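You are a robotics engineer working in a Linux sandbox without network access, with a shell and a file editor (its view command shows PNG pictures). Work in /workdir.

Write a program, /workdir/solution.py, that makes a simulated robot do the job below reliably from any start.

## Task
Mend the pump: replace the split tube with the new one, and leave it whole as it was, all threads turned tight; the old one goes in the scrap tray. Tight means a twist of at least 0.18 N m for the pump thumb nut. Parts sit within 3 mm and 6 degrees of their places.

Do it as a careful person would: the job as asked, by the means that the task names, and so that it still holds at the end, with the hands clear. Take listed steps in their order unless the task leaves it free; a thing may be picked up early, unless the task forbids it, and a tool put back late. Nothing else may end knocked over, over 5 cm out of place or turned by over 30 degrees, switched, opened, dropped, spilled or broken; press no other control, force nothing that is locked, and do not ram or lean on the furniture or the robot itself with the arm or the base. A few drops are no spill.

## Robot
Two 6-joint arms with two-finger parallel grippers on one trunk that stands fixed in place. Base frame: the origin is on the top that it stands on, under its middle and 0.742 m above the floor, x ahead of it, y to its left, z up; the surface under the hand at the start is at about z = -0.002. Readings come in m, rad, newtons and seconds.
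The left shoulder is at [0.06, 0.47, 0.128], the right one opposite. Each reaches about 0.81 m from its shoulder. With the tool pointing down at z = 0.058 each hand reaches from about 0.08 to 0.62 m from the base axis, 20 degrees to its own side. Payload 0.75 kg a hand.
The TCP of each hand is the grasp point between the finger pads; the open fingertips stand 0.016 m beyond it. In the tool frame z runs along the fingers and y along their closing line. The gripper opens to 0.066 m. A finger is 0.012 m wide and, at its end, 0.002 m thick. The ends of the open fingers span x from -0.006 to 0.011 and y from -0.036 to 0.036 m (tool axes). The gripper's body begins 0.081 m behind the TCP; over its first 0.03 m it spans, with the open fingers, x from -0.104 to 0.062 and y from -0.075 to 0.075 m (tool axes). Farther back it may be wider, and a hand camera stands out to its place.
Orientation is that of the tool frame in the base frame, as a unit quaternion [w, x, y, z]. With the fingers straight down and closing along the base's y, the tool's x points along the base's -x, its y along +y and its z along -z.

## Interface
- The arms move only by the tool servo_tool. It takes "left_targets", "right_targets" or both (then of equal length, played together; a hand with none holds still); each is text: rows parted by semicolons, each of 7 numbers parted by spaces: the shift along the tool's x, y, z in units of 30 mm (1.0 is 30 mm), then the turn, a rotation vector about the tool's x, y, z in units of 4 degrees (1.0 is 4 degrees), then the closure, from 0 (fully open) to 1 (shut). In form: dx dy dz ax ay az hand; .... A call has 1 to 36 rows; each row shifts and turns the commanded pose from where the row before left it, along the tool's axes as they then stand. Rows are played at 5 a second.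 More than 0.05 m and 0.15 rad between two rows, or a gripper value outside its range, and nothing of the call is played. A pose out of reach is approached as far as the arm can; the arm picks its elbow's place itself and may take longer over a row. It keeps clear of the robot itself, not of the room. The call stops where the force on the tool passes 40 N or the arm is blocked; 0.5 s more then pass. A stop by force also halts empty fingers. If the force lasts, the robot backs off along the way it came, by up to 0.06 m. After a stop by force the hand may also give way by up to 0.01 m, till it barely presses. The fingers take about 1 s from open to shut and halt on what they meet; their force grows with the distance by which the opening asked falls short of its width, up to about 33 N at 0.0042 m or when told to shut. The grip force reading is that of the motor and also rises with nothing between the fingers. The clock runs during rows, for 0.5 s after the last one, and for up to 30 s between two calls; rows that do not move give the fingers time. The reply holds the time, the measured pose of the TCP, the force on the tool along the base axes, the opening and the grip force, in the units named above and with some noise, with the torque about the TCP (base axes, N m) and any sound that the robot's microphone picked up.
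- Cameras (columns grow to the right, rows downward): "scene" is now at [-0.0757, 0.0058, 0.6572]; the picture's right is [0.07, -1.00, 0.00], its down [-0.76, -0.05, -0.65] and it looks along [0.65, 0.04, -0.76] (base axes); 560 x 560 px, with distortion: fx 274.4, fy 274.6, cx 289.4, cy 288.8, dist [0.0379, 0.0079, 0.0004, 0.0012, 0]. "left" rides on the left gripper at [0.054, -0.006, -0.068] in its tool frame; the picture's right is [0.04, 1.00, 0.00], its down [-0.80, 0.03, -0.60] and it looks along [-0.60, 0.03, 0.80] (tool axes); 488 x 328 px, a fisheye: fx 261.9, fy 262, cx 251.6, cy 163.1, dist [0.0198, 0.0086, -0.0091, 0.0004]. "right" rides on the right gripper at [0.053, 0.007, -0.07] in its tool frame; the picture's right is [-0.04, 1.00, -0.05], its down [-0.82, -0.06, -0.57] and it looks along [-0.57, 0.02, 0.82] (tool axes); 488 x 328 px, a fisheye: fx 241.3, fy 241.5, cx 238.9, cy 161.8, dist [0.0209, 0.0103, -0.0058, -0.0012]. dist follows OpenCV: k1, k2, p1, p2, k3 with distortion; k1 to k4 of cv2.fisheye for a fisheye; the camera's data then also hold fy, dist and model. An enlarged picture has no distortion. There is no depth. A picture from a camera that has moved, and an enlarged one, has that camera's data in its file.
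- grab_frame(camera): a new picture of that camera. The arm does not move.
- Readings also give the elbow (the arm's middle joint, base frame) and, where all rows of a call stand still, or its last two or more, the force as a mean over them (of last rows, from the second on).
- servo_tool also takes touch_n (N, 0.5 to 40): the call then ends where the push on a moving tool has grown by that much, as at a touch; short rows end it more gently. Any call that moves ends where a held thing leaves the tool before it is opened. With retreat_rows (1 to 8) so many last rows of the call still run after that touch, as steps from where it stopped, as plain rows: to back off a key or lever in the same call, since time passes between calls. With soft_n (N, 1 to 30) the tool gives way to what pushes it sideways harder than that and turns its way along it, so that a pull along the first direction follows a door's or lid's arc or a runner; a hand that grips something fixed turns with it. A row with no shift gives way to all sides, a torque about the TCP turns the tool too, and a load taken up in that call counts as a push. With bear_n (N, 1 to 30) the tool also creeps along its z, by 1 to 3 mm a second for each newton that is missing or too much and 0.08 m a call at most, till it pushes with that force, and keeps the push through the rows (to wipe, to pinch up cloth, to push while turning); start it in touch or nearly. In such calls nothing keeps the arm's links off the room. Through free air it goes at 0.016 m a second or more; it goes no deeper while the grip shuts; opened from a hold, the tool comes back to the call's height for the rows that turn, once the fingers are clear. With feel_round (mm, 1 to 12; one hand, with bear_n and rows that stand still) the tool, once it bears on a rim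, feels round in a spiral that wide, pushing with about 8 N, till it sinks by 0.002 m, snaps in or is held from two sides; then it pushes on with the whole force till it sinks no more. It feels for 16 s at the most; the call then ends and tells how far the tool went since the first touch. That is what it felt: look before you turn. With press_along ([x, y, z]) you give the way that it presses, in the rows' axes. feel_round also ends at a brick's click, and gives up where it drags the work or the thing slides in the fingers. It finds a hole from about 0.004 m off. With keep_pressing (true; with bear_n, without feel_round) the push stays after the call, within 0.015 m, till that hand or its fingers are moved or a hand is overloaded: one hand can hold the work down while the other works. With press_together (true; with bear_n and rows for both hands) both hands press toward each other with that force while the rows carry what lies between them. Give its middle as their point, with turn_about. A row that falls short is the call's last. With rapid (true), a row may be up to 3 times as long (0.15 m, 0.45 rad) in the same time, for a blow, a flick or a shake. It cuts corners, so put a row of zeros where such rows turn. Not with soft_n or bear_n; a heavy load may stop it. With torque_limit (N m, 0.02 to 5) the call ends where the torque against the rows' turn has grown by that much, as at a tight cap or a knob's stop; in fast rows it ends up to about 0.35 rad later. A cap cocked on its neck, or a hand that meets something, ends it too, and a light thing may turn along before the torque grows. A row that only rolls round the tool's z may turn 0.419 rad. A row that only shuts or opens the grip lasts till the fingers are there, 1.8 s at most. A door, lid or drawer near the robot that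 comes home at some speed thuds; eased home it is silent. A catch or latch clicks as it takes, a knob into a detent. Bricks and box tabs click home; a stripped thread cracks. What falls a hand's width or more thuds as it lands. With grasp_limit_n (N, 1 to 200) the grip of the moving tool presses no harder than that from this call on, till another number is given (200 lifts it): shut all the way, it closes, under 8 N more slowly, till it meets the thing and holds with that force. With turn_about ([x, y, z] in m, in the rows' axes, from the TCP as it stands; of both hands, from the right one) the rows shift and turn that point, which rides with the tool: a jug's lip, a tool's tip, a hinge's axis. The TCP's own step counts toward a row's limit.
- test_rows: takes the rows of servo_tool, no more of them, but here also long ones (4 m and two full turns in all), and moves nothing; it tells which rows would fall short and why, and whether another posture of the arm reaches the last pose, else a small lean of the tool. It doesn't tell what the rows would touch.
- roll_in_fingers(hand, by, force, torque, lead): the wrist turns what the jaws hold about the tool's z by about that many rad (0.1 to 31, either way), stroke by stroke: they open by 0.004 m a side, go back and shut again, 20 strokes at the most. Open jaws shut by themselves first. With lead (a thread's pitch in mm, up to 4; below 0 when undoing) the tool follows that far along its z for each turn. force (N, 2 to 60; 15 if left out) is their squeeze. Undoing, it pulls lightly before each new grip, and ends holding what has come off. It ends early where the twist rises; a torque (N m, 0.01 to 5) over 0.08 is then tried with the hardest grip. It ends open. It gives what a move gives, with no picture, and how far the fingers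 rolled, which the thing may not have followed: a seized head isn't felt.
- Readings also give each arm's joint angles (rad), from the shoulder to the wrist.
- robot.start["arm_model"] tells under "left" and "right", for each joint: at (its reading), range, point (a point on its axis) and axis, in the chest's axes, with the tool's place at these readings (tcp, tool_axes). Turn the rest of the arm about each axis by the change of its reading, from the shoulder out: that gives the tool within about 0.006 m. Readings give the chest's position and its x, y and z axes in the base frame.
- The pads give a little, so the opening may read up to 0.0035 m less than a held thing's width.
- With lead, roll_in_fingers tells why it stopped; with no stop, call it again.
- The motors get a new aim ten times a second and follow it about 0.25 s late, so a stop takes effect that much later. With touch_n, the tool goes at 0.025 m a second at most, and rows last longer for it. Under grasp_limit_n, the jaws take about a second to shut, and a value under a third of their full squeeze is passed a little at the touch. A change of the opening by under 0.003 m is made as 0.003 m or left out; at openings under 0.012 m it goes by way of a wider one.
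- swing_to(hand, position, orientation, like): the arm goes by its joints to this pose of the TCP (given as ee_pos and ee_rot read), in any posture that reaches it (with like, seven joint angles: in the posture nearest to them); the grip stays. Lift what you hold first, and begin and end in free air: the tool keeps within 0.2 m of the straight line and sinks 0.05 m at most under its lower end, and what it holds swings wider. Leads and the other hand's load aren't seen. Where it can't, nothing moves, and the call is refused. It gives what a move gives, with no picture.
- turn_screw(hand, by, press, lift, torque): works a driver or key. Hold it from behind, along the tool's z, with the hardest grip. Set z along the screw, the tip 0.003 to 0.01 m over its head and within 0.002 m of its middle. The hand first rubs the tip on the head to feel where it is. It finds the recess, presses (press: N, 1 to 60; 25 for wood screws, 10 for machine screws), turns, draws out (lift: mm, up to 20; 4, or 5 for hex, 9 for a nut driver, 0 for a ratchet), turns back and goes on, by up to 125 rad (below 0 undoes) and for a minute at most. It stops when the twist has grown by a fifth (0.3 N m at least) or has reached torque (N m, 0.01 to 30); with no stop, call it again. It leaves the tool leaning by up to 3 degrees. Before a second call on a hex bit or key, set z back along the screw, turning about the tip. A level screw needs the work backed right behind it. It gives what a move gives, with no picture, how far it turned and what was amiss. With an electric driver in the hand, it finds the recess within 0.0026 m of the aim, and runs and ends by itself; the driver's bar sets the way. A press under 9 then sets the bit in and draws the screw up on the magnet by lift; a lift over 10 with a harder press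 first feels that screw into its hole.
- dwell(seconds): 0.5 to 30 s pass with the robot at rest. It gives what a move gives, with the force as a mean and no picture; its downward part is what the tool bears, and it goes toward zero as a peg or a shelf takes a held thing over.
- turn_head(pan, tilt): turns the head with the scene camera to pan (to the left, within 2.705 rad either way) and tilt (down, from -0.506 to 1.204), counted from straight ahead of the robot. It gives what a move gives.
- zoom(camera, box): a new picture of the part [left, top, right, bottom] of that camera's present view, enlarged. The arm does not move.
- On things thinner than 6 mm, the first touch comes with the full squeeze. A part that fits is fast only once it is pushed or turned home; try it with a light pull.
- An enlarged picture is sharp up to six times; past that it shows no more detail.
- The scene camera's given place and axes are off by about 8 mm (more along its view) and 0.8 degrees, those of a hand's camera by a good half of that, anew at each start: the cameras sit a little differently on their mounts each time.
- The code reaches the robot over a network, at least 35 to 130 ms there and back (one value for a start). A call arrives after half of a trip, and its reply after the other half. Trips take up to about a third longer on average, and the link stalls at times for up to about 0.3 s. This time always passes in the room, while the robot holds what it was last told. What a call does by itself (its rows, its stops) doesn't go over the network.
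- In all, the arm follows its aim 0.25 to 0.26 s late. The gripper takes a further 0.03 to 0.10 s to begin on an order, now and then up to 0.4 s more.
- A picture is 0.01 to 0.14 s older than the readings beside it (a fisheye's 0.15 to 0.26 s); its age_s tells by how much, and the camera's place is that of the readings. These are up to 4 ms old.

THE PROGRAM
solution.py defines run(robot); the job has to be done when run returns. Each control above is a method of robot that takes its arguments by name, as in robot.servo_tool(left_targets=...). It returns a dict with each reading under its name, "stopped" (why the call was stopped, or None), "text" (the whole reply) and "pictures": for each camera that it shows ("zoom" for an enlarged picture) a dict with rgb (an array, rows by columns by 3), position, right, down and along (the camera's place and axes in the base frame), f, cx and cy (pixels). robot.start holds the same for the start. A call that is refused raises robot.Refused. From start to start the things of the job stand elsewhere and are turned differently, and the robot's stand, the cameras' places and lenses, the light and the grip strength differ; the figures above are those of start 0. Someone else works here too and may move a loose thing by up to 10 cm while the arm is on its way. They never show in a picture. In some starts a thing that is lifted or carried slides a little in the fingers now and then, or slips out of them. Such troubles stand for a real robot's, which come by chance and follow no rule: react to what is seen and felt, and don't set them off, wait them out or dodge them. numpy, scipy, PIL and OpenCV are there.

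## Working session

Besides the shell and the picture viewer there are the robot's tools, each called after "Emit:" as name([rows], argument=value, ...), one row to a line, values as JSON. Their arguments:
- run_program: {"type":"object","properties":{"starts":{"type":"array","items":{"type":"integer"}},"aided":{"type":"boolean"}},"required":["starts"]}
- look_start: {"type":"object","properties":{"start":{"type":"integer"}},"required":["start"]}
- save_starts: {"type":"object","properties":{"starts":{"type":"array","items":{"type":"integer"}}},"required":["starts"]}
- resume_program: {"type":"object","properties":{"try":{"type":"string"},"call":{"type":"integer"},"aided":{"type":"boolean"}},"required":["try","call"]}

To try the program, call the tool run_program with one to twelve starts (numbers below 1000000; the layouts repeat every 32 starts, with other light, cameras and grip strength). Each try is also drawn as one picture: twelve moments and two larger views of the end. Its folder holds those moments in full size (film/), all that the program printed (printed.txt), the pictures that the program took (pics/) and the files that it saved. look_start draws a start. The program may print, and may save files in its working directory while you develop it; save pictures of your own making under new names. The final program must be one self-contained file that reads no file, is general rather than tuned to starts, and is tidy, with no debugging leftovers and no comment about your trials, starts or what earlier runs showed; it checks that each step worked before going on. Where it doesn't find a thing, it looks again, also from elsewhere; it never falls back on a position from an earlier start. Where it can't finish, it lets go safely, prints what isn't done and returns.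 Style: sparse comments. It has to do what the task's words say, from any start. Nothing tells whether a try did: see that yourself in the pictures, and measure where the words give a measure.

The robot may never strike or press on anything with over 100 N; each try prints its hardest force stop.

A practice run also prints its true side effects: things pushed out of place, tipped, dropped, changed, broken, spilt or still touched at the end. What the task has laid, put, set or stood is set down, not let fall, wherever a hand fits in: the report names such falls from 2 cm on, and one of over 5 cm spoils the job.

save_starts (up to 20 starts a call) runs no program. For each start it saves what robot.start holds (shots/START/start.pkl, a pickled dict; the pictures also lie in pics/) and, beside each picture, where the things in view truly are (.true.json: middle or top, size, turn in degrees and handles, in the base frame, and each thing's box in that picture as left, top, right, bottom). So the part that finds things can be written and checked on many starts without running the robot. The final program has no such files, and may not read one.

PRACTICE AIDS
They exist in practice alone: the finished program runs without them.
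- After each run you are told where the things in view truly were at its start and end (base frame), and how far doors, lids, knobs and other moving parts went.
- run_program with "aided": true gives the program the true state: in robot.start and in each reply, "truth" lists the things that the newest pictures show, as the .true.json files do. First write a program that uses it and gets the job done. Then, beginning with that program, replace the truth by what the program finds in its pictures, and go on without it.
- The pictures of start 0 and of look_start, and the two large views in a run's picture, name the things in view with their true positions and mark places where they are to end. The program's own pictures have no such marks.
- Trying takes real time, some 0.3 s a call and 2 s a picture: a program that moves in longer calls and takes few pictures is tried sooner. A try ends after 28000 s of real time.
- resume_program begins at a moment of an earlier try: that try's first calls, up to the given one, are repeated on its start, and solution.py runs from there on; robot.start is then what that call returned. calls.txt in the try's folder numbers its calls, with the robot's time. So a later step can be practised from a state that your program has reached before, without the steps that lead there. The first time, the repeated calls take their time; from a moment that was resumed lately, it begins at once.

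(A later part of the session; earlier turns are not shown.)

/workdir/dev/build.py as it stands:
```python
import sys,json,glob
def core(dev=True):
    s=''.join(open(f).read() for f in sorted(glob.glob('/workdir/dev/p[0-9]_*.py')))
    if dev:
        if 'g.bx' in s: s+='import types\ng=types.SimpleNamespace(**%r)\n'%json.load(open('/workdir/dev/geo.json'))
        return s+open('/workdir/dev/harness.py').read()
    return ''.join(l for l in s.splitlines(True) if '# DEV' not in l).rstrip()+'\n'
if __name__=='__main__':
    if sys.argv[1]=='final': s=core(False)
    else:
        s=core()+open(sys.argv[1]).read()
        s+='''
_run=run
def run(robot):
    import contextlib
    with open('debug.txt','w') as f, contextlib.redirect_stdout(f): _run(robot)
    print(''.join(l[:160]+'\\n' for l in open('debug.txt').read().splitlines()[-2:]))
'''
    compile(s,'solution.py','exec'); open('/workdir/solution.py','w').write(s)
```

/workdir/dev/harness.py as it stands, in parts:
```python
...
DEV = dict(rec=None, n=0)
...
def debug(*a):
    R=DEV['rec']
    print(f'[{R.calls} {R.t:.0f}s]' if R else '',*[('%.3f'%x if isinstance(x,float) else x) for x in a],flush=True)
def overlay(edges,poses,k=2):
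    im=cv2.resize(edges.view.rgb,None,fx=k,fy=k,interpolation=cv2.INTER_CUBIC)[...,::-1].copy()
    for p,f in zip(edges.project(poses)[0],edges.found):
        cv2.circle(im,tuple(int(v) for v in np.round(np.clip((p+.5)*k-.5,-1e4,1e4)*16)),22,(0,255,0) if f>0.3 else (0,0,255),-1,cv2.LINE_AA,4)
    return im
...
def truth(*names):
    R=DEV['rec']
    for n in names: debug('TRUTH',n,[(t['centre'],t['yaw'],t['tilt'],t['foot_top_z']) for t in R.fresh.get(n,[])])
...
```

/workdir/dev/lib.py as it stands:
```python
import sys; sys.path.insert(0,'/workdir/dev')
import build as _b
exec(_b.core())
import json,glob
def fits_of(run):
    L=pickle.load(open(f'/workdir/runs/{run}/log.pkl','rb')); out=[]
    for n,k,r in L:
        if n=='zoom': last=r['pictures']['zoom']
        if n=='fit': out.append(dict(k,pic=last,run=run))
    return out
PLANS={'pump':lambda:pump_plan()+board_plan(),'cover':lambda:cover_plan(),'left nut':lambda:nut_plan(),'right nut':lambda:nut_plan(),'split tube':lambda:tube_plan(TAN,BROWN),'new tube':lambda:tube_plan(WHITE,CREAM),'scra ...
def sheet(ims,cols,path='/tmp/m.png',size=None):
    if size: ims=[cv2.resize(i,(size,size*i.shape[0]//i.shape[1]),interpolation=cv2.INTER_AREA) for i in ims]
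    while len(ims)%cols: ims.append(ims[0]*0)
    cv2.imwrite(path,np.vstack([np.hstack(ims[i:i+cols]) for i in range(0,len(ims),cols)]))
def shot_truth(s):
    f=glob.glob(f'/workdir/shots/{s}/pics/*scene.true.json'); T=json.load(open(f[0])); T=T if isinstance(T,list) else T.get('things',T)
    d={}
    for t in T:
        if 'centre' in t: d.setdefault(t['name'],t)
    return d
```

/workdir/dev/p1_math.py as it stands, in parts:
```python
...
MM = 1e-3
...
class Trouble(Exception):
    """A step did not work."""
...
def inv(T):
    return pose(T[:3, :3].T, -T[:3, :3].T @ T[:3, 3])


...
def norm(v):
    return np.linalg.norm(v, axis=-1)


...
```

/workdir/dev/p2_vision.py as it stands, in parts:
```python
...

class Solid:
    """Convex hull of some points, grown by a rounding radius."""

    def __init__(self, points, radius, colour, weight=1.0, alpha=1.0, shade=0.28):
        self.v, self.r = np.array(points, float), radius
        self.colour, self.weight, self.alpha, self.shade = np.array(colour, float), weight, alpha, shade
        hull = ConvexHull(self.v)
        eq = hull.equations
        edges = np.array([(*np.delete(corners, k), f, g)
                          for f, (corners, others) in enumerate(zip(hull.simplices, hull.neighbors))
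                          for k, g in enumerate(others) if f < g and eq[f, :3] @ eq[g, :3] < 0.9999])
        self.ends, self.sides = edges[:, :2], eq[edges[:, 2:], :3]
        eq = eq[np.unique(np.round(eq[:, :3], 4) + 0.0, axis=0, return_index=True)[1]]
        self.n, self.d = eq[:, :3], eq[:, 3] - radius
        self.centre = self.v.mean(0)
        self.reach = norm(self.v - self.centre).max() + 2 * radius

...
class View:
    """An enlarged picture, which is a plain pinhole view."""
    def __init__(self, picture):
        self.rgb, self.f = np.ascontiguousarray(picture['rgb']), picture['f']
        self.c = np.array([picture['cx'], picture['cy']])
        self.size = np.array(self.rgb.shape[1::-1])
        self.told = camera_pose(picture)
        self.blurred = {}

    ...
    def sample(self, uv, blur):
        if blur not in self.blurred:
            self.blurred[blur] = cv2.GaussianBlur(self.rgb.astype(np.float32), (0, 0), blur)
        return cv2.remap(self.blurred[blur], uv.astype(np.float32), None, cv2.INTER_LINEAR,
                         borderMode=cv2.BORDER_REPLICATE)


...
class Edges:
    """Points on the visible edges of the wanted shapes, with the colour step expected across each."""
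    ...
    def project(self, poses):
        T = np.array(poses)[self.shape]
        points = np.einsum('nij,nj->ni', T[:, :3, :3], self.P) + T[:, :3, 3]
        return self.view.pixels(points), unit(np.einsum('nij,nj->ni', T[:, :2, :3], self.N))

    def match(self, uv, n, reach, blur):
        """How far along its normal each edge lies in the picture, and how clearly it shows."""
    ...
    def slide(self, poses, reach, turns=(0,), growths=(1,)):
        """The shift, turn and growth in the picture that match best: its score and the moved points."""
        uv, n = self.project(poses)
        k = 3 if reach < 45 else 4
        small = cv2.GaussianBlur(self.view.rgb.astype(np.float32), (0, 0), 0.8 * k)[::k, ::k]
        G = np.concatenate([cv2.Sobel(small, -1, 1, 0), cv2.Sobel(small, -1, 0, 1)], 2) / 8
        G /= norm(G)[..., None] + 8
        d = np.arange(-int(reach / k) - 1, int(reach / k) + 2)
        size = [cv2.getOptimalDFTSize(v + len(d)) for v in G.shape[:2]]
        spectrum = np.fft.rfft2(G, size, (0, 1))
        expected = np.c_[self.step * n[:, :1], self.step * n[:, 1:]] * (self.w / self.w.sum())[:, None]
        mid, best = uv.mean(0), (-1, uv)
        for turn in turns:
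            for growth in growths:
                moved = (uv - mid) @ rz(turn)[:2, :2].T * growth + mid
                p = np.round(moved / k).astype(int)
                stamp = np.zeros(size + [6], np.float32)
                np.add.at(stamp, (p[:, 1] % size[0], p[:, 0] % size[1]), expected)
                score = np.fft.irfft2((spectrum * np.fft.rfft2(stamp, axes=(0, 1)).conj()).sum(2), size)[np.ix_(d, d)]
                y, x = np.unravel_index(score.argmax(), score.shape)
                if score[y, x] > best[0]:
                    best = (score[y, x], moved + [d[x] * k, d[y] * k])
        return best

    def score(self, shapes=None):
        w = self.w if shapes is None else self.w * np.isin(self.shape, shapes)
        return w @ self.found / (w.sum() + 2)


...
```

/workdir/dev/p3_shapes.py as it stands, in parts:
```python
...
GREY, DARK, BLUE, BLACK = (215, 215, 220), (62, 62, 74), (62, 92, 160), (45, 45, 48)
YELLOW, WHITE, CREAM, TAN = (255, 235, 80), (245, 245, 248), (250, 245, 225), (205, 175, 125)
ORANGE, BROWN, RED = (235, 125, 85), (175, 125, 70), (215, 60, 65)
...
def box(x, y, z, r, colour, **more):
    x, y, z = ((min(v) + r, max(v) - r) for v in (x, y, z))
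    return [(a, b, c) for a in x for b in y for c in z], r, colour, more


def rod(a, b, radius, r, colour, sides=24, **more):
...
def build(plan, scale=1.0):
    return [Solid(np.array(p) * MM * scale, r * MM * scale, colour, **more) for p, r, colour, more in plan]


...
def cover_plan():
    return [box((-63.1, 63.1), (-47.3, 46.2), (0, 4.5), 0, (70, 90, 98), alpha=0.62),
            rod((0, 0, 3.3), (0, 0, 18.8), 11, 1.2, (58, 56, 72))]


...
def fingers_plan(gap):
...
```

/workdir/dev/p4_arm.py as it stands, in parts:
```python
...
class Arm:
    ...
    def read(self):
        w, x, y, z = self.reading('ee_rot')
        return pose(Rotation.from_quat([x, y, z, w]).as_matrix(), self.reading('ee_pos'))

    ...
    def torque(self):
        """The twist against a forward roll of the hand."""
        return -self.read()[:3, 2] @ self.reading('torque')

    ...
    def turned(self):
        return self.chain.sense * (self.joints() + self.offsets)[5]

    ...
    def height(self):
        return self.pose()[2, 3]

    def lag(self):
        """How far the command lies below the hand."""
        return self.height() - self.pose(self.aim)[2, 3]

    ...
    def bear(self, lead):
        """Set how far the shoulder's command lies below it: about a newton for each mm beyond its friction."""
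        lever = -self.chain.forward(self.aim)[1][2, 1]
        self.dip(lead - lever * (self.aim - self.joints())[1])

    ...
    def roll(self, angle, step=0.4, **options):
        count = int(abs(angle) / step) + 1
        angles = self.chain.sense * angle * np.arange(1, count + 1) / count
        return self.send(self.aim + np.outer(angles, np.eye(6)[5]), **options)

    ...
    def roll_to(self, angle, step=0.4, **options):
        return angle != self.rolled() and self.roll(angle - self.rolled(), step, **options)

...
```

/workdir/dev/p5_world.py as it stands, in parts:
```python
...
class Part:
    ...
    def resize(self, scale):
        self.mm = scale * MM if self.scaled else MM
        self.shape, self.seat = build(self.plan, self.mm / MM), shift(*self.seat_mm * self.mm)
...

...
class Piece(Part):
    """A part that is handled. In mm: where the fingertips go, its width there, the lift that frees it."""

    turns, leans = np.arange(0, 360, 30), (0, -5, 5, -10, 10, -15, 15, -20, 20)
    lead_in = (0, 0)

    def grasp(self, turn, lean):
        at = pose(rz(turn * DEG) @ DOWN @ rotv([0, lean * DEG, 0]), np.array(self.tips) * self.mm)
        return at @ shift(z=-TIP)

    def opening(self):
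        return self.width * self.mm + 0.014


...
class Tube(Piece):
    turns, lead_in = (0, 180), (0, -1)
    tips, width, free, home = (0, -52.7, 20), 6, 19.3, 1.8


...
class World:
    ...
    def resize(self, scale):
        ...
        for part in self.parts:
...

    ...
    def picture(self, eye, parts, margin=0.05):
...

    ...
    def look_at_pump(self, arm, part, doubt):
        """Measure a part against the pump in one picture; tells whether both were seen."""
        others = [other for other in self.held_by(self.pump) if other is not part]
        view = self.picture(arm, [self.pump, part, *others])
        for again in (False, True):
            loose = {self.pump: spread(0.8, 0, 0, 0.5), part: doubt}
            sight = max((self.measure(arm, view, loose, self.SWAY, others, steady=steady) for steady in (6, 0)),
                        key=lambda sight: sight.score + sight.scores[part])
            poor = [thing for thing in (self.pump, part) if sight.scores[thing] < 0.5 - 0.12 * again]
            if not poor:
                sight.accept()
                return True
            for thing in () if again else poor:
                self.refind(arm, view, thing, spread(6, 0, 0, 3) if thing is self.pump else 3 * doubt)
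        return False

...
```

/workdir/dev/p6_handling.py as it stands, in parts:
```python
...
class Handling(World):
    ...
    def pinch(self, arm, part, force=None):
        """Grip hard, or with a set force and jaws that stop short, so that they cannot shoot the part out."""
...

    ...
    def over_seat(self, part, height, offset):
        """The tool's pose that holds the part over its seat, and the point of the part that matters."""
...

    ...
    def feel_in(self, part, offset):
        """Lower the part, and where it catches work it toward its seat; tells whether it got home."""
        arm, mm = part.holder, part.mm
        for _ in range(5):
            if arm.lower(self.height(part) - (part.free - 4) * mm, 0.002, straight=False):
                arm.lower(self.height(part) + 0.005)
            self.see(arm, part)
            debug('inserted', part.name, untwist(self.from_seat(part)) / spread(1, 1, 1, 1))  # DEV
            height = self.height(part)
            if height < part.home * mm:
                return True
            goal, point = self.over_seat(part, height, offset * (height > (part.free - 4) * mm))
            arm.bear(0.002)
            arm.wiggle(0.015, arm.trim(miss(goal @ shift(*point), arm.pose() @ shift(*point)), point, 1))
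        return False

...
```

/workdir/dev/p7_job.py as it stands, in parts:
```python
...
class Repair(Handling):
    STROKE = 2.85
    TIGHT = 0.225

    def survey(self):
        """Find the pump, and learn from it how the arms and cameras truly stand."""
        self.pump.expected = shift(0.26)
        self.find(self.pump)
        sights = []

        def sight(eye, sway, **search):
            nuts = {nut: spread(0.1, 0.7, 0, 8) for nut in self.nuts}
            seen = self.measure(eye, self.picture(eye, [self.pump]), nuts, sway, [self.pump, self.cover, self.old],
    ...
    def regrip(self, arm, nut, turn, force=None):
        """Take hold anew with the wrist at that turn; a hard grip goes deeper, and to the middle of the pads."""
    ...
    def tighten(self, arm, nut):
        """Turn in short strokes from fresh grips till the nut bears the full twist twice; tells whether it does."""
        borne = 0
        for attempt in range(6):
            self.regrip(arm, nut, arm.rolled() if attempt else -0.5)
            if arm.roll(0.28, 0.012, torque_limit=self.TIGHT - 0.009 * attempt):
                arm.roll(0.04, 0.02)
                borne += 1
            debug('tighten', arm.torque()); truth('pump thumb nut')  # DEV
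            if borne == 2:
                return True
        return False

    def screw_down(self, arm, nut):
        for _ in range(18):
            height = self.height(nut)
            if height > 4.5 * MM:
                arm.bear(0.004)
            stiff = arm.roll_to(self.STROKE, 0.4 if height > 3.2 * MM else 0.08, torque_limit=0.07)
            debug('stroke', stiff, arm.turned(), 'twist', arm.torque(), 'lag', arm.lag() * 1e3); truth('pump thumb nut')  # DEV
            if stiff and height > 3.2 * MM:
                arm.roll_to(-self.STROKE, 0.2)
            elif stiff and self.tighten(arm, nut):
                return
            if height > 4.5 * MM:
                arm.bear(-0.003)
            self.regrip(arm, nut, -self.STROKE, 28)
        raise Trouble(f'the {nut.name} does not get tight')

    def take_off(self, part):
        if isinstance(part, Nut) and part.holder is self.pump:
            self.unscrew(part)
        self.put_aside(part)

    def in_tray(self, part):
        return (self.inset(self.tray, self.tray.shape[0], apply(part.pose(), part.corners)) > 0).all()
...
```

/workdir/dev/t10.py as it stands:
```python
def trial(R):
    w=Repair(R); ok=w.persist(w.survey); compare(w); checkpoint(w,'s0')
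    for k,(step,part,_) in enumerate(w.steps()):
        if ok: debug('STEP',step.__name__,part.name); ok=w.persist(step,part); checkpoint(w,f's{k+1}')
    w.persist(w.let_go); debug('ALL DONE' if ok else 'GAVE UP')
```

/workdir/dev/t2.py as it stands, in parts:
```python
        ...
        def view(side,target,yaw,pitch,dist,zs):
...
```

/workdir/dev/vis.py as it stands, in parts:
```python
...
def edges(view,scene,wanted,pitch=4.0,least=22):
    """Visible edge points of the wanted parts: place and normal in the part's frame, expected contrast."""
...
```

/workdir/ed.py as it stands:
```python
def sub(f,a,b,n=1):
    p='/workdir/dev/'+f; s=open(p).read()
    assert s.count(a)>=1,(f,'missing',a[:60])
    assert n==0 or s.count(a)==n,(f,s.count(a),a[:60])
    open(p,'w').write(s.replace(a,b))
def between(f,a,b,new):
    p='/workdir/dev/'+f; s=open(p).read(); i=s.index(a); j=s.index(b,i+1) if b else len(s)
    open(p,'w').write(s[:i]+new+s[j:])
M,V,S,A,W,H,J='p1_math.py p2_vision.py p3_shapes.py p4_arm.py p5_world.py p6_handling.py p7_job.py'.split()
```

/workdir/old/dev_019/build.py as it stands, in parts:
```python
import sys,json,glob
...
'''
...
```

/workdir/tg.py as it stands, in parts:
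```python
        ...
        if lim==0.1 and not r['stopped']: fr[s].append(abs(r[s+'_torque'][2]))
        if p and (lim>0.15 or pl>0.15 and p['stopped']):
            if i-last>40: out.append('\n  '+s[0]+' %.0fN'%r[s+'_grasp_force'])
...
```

View /tmp/m.png

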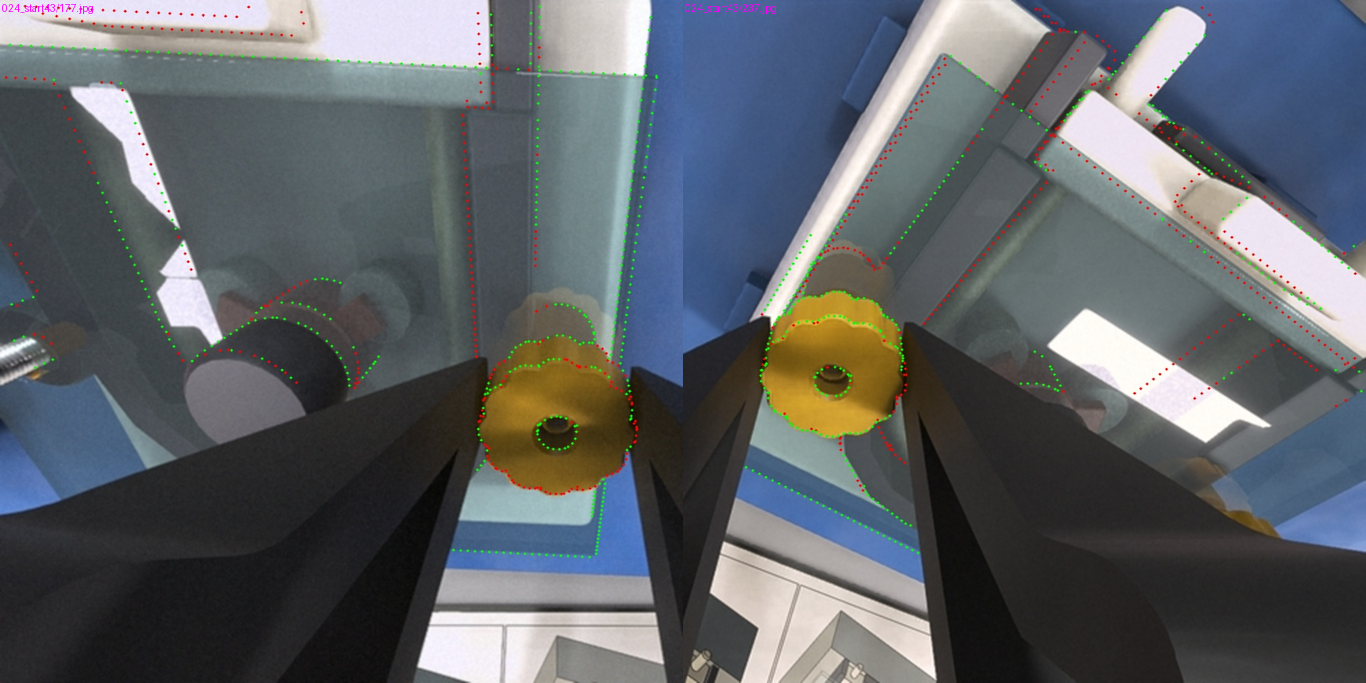

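```bash
cd /workdir && cat > /tmp/c.py <<'P'
exec(open('/workdir/dev/lib.py').read())
F=[]
for run in sorted(os.path.basename(p) for p in glob.glob('/workdir/runs/02[34]_*')):
    fs=[f for f in fits_of(run) if f['eye']!='scene' and len(f['scores'])==2 and 'pump' in f['scores'] and min(f['scores'].values())>0.25]
    best={}
    for f in fs:
        if sum(f['scores'].values())>=sum(best.get(id(f['pic']),f)['scores'].values()): best[id(f['pic'])]=f
    fs=list(best.values()); pick={}
    for key in (lambda f:f['scores']['pump'],lambda f:list(f['scores'].values())[1]):
        for f in sorted(fs,key=key)[:4]: pick[f['n']]=f
    for f in fs[::7]: pick[f['n']]=f
    F+=pick.values()
pickle.dump(F,open('/tmp/F.pkl','wb')); print(len(F))
P
python3 /tmp/c.py; cat > /tmp/t.py <<'P'
exec(open('/workdir/dev/lib.py').read())
import functools
F=pickle.load(open('/tmp/F.pkl','rb'))
for f in F: f['view']=View(f['pic'])
def ev(tag):
    S={'pump':[],'nut':[],'cover':[],'tube':[]}; cache={}
    for f in F:
        for n in f['names']:
            if (n,f['scale']) not in cache: cache[n,f['scale']]=build(PLANS[n](),1 if 'tray' in n else f['scale'])
        shapes=[cache[n,f['scale']] for n in f['names']]+[build(fingers_plan(x)) for x in f['gaps']]
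        part=f['names'].index(list(f['scores'])[1]); grp=[0]+[i for i,h in enumerate(f['holders']) if h=='pump' and i!=part]
        e=Edges(f['view'],shapes,f['poses'],grp+[part]); off,seen=e.match(*e.project(f['poses']),2.5,0.7); e.found=seen*(np.abs(off)<1.6)
        S['pump'].append(e.score(grp)); S[f['names'][part].split()[-1]].append(e.score([part]))
    print(tag,*['%s %s'%(k,' '.join('%.2f'%x for x in np.percentile(v,[0,10,50]))) for k,v in S.items()],sep=' | ',flush=True)
ev('base')
for YELLOW in ((220,185,45),(190,150,25),(160,125,15)): ev(YELLOW)
YELLOW=(190,150,25)
for col,al in (((70,90,98),0.72),((85,102,108),0.72),((85,102,108),0.8)):
    cover_plan=lambda:[box((-63.1, 63.1), (-47.3, 46.2), (0, 4.5), 0, col, alpha=al),rod((0, 0, 3.3), (0, 0, 18.8), 11, 1.2, (58, 56, 72))]
    ev((col,al))
P
python3 /tmp/t.py
```

```text
264
base | pump 0.37 0.49 0.62 | nut 0.31 0.69 0.79 | cover 0.70 0.77 0.89 | tube 0.58 0.61 0.67
(220, 185, 45) | pump 0.37 0.49 0.62 | nut 0.48 0.70 0.81 | cover 0.70 0.77 0.89 | tube 0.58 0.61 0.67
(190, 150, 25) | pump 0.37 0.49 0.62 | nut 0.49 0.62 0.79 | cover 0.70 0.77 0.89 | tube 0.58 0.61 0.67
(160, 125, 15) | pump 0.37 0.49 0.62 | nut 0.38 0.50 0.72 | cover 0.70 0.77 0.89 | tube 0.58 0.61 0.67
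((70, 90, 98), 0.72) | pump 0.39 0.53 0.66 | nut 0.52 0.68 0.80 | cover 0.74 0.79 0.88 | tube 0.58 0.61 0.67
((85, 102, 108), 0.72) | pump 0.39 0.53 0.65 | nut 0.50 0.62 0.80 | cover 0.71 0.76 0.84 | tube 0.58 0.61 0.67
((85, 102, 108), 0.8) | pump 0.41 0.54 0.67 | nut 0.50 0.67 0.80 | cover 0.71 0.77 0.84 | tube 0.58 0.61 0.67
```

```bash
cd /workdir && python3 - <<'P'
s=open('/tmp/t.py').read(); s=s[:s.index("ev('base')")]
s+='''
trace0=trace
cover_plan=lambda:[box((-63.1, 63.1), (-47.3, 46.2), (0, 4.5), 0, (70,90,98), alpha=0.75),rod((0, 0, 3.3), (0, 0, 18.8), 11, 1.2, (58, 56, 72))]
for k,l in ((1,1),(1.6,0.9),(2.2,0.8)):
    C=k*np.eye(3)+(l-k)/3
    def trace(*a):
        c,d=trace0(*a); return c@C,d
    for f in F: f['view']=View(f['pic']); f['view'].rgb=(f['view'].rgb@C).astype(np.float32)
    for YELLOW in ((225,190,50),(205,170,35)): ev((k,YELLOW))
'''
open('/tmp/t2.py','w').write(s)
P
python3 /tmp/t2.py
```

```text
(1, (225, 190, 50)) | pump 0.40 0.53 0.66 | nut 0.44 0.71 0.82 | cover 0.74 0.80 0.88 | tube 0.58 0.61 0.67
(1, (205, 170, 35)) | pump 0.40 0.53 0.66 | nut 0.49 0.71 0.82 | cover 0.74 0.80 0.88 | tube 0.58 0.61 0.67
(1.6, (225, 190, 50)) | pump 0.41 0.54 0.65 | nut 0.52 0.73 0.83 | cover 0.70 0.77 0.88 | tube 0.57 0.63 0.69
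(1.6, (205, 170, 35)) | pump 0.41 0.54 0.65 | nut 0.57 0.73 0.83 | cover 0.70 0.77 0.88 | tube 0.57 0.63 0.69
(2.2, (225, 190, 50)) | pump 0.38 0.52 0.66 | nut 0.58 0.73 0.84 | cover 0.68 0.77 0.87 | tube 0.58 0.63 0.69
(2.2, (205, 170, 35)) | pump 0.38 0.52 0.66 | nut 0.58 0.73 0.83 | cover 0.68 0.77 0.87 | tube 0.58 0.63 0.69
```

```bash
cd /workdir && cat > /tmp/t3.py <<'P'
exec(open('/workdir/dev/lib.py').read())
import collections
F=[]
for run in sorted(os.path.basename(p) for p in glob.glob('/workdir/runs/02[34]_*')):
    F+=[f for f in fits_of(run) if len(f['scores'])==1 and 'pump' not in f['scores'] and min(f['scores'].values())>0.55]
trace0=trace
def ev(C):
    global trace
    def trace(*a):
        c,d=trace0(*a); return c@C,d
    S=collections.defaultdict(list); cache={}
    for f in F:
        for n in f['names']:
            if (n,f['scale']) not in cache: cache[n,f['scale']]=build(PLANS[n](),1 if 'tray' in n else f['scale'])
        shapes=[cache[n,f['scale']] for n in f['names']]+[build(fingers_plan(x)) for x in f['gaps']]
        n=list(f['scores'])[0]; part=f['names'].index(n); v=View(f['pic']); v.rgb=(v.rgb@C).astype(np.float32)
        e=Edges(v,shapes,f['poses'],[part]); off,seen=e.match(*e.project(f['poses']),2.5,0.7); e.found=seen*(np.abs(off)<1.6)
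        S[n.replace('left ','').replace('right ','')+'-H'*(f['eye']=='scene')].append(e.score())
    print(*['%s %s'%(k,' '.join('%.2f'%x for x in np.percentile(v,[0,50]))) for k,v in sorted(S.items())],sep=' | ',flush=True)
ev(np.eye(3))
YELLOW=(210,175,40); cover_plan=lambda:[box((-63.1, 63.1), (-47.3, 46.2), (0, 4.5), 0, (70,90,98), alpha=0.72),rod((0, 0, 3.3), (0, 0, 18.8), 11, 1.2, (58, 56, 72))]
ev(1.6*np.eye(3)-0.7/3)
P
python3 /tmp/t3.py; for s in 42 47 37 43 39 34; do echo $s; ./d 024_start$s '(aligned|inserted|seated) new' | sed -E 's/^\[[0-9]+ [0-9]+s\] (.)[a-z]+ new tube /\1/' | tr '\n' ' '; echo; done
```

```text
cover 0.66 0.96 | cover-H 0.76 0.91 | new tube 0.59 0.92 | new tube-H 0.82 0.90 | nut 0.57 0.89 | nut-H 0.81 0.92 | scrap tray 0.77 0.96 | scrap tray-H 0.57 0.72 | split tube 0.56 0.80
cover 0.66 0.96 | cover-H 0.75 0.91 | new tube 0.59 0.92 | new tube-H 0.81 0.89 | nut 0.65 0.88 | nut-H 0.79 0.89 | scrap tray 0.77 0.96 | scrap tray-H 0.58 0.74 | split tube 0.55 0.83
42
a[0.9 -0.5 23.6 -0.1 -0.7 0.1] i[0.8 -0.6 18.1 -0.4 -0.3 0] i[0.8 -2.9 9.3 -0.4 -0.2 -0.1] i[0.8 -2.2 9.3 -0.2 -0.1 -0.2] i[0.9 -1.7 9.8 0.2 0.1 -0.4] i[0.8 -0.9 10.3 0.7 0.1 -0.2] a[-0.5 -0.3 22.8 1 0.4 0.1] i[-0.5 0.2 21.1 1.2 0.4 0.2] i[1.5 0.2 19.8 1.1 0.2 0] i[0.7 -2.1 10.3 0.6 0.7 -0.3] i[1 -1.6 10.2 0.7 0.2 -0.5] i[-0.1 0.2 1.6 1.4 0 -0.3] s[0 0.7 1.6 1.4 -0.1 -0.1] 
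47
a[0 -1.2 23.8 0.9 0 0] i[-1.9 -0.6 20.3 1.1 0.3 0] i[1.2 -1.8 20.1 0.9 0 0] i[-1.9 -1.2 19 1 1.2 0.2] i[-1.4 0.8 18.7 1.2 1.8 -0.2] i[0.5 -2.8 10.6 0.3 1.1 0.1] a[-0.3 -1 26 0.9 0.2 0] i[1.3 -1.4 22.6 0.8 0.1 0] i[-0.8 -2.8 19.4 -0.7 2.1 -0.1] i[-0.3 0.7 4 1.3 3.4 0.1] i[0.7 0.6 1.1 1.1 1.1 -0.2] s[1 0.6 0.4 0.7 0.7 -0.2] 
37
a[-0.2 -0.9 22.3 0.1 0.1 -0.2] i[-0.4 -1 20.9 0 0.2 -0.1] i[-2 -1.9 18.2 -0.1 0.6 0] i[0.8 -1.3 9.5 0 0.4 -0.1] i[0.7 -1.3 9.6 0.1 0 0] i[0.8 -1 9.9 0.4 -0.1 -0.1] a[-0.5 -0.6 23.4 1 0.5 0] i[-2.6 -0.8 18.9 0.9 1.2 -0.1] i[0.6 0.8 1.2 1 0.3 0.1] s[0.7 0.7 0.4 0.7 0.2 0.2] 
43
a[0.1 -0.7 21.8 -0.1 -0.5 0.2] i[-0.8 -1.2 18.1 -0.2 0 0.1] i[0.8 -2.1 8.3 -0.3 0.1 -0.2] i[0.9 -2 8.6 -0.1 -0.1 -0.2] i[0.9 -1.4 9.1 0.2 -0.1 -0.2] i[0.7 -0.8 9.6 0.6 -0.2 0.1] a[-0.6 -0.4 23.4 0.8 0.5 0.1] i[0.5 0.2 1 0.4 0.7 -0.1] s[0.6 -0.1 0 0.3 0.4 0.1] 
39
a[-0.3 -1.1 23 -0.5 0.2 0] i[-1.1 -0.7 18.6 -0.4 0.8 0.1] i[0.7 -1.2 9.8 -0.5 0.4 0.1] i[0.9 -1.2 9.5 -0.7 -0.3 0] i[0.9 -0.8 9.8 -0.2 -0.3 -0.1] i[0.6 -0.1 0.1 0.1 0 -0.2] s[0.7 0 0 0 -0.3 -0.1] 
34
a[0.1 -1.2 26.3 0.1 0.1 0.2] i[1.9 -1.4 19.5 -0.1 0.2 0] i[-1.1 -1.8 18.3 0.2 1.6 -0.2] i[0.1 0 3.5 0.4 1.6 0] i[0.3 -0.1 1.3 0.1 1.4 -0.2] s[0.6 -0.1 0.3 0 1 0] 
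```

```bash
cd /workdir && cat > /tmp/e.py <<'P'
from ed import *
sub(V,'''class Solid:''','''# Colours count for more than brightness, which changes with the hand's shadow.
VIVID = (1.6 * np.eye(3) - 0.7 / 3).astype(np.float32)


class Solid:''')
sub(V,"np.array(colour, float), weight","colour @ VIVID, weight")
sub(V,"np.ascontiguousarray(picture['rgb']), picture['f']","picture['rgb'].astype(np.float32) @ VIVID, picture['f']")
sub(V,"self.rgb.astype(np.float32)","self.rgb")
sub(V,"self.view.rgb.astype(np.float32)","self.view.rgb")
sub('harness.py',"cv2.resize(edges.view.rgb,","cv2.resize(np.clip(edges.view.rgb@np.linalg.inv(VIVID),0,255).astype(np.uint8),")
sub(S,"YELLOW, WHITE, CREAM, TAN = (255, 235, 80)","YELLOW, WHITE, CREAM, TAN = (210, 175, 40)")
sub(S,"YELLOW","BRASS",0)
sub(S,"alpha=0.62","alpha=0.72")
sub(W,"sight.scores[thing] < 0.5 - 0.12 * again]","sight.scores[thing] < thing.good + 0.04 - 0.14 * again]")
sub(H,'''            goal, point = self.over_seat(part, height, offset * (height > (part.free - 4) * mm))
''','''            inside = height < (part.free - 4) * mm
            goal, point = self.over_seat(part, height, np.array(part.lean_on) * mm if inside else offset)
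''')
sub(H,"point, 1))","point, 0.7))")
sub(W,"    lead_in = (0, 0)\n","    lead_in = lean_on = (0, 0)\n")
sub(W,"turns, lead_in = (0, 180), (0, -1)","turns, lead_in, lean_on = (0, 180), (0, -1), (0, 2)")
between(J,"            if arm.roll(0.28","            debug('tighten'",'''            stopped = arm.roll(0.28, 0.012, torque_limit=self.TIGHT - 0.006 * attempt)
            arm.roll(0.04, 0.02)
            borne += arm.torque() > self.TIGHT + self.WRIST_FRICTION + (-0.03 if stopped else 0.05)
''')
sub(J,"    TIGHT = 0.225\n","    TIGHT = 0.225\n    WRIST_FRICTION = 0.11\n")
between(J,"    def screw_down(","    def take_off(",'''    def screw_down(self, arm, nut):
        def high():
            return self.height(nut) > 3.2 * MM

        for _ in range(18):
            starting = self.height(nut) > 4.5 * MM
            if starting:
                arm.bear(0.004)
            stiff = arm.roll_to(self.STROKE, 0.4 if high() else 0.08, torque_limit=0.07) or arm.torque() > 0.3
            debug('stroke', stiff, arm.turned(), 'twist', arm.torque(), 'lag', arm.lag() * 1e3); truth('pump thumb nut')  # DEV
            if stiff and high():
                arm.roll_to(-self.STROKE, 0.2)
            elif stiff and self.tighten(arm, nut):
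                return
            if starting:
                arm.bear(-0.003)
            self.regrip(arm, nut, -self.STROKE, 25)
            if not high():
                self.pinch(arm, nut)
        raise Trouble(f'the {nut.name} does not get tight')

''')
P
PYTHONPATH=. python3 /tmp/e.py; python3 dev/build.py dev/t10.py; sed -i "s/or pl>0.15 and p\['stopped'\]):/or pl>0.15):/" tg.py
cat > sl.py <<'P'
import pickle,numpy as np,sys,cv2
for run in sys.argv[1:]:
    last={}; out=[]
    for n,f,_ in pickle.load(open(f'/workdir/runs/{run}/log.pkl','rb')):
        if n!='fit': continue
        for name,h,T in zip(f['names'],f['holders'],f['poses']):
            if h!=f['eye']: last.pop(name,None)
            elif f['scores'].get(name,0)>0.5:
                if name in last:
                    D=np.linalg.inv(last[name])@T; r=np.degrees(cv2.Rodrigues(D[:3,:3])[0].ravel()); p=np.array([0,-.0527,.025,1]) if 'tube' in name else np.array([0,0,.01,1]); d=(D@p-p)[:3]*1e3
                    if np.linalg.norm(d)>1.6 or np.linalg.norm(r[:2])>3: out.append(f"{f['n']} {name} {np.round(d,1)} {np.round(r[:2])}")
                last[name]=T
    if out: print(run,out)
P
cat > rep.sh <<'P'
#!/bin/bash
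cd /workdir; R=$(cd runs; ls -d $1*)
grep Setback runs/$1*/debug.txt | sed 's/runs\///; s/debug.txt:Setback://; s/; the commanded.*//' | cut -c1-130; python3 mv.py $R | grep -v '\[\]$'; python3 sl.py $R
for r in $R; do echo -n "${r#*start}: $(awk '/STEP/{if(s)printf "%d/%d ",a,i; s=($0~/put_/); a=0;i=0} /aligned/{a++} /inserted/{i++} END{printf "%d/%d",a,i}' runs/$r/debug.txt); "; done; echo
P
chmod +x rep.sh; python3 sl.py $(cd runs; ls -d 019* 02[34]*)
```

```text
019_start0 ['135 cover [ 1.6 -0.4 -0.2] [1. 0.]', '136 cover [-1.7  0.4  0.2] [-1. -0.]']
023_start36 ['102 right nut [-0.5  0.5 -1.9] [1. 0.]', '185 left nut [ 0.3 -0.  -3.2] [ 0. -0.]']
024_start34 ['101 cover [ 0.   0.2 -4.7] [0. 0.]']
024_start44 ['52 left nut [ 0.2 -0.2 -2. ] [ 0. -0.]', '139 cover [-0.2  0.3 -4.3] [-1.  0.]']
024_start47 ['157 new tube [ 0.7  0.5 -3.2] [1. 1.]']
```

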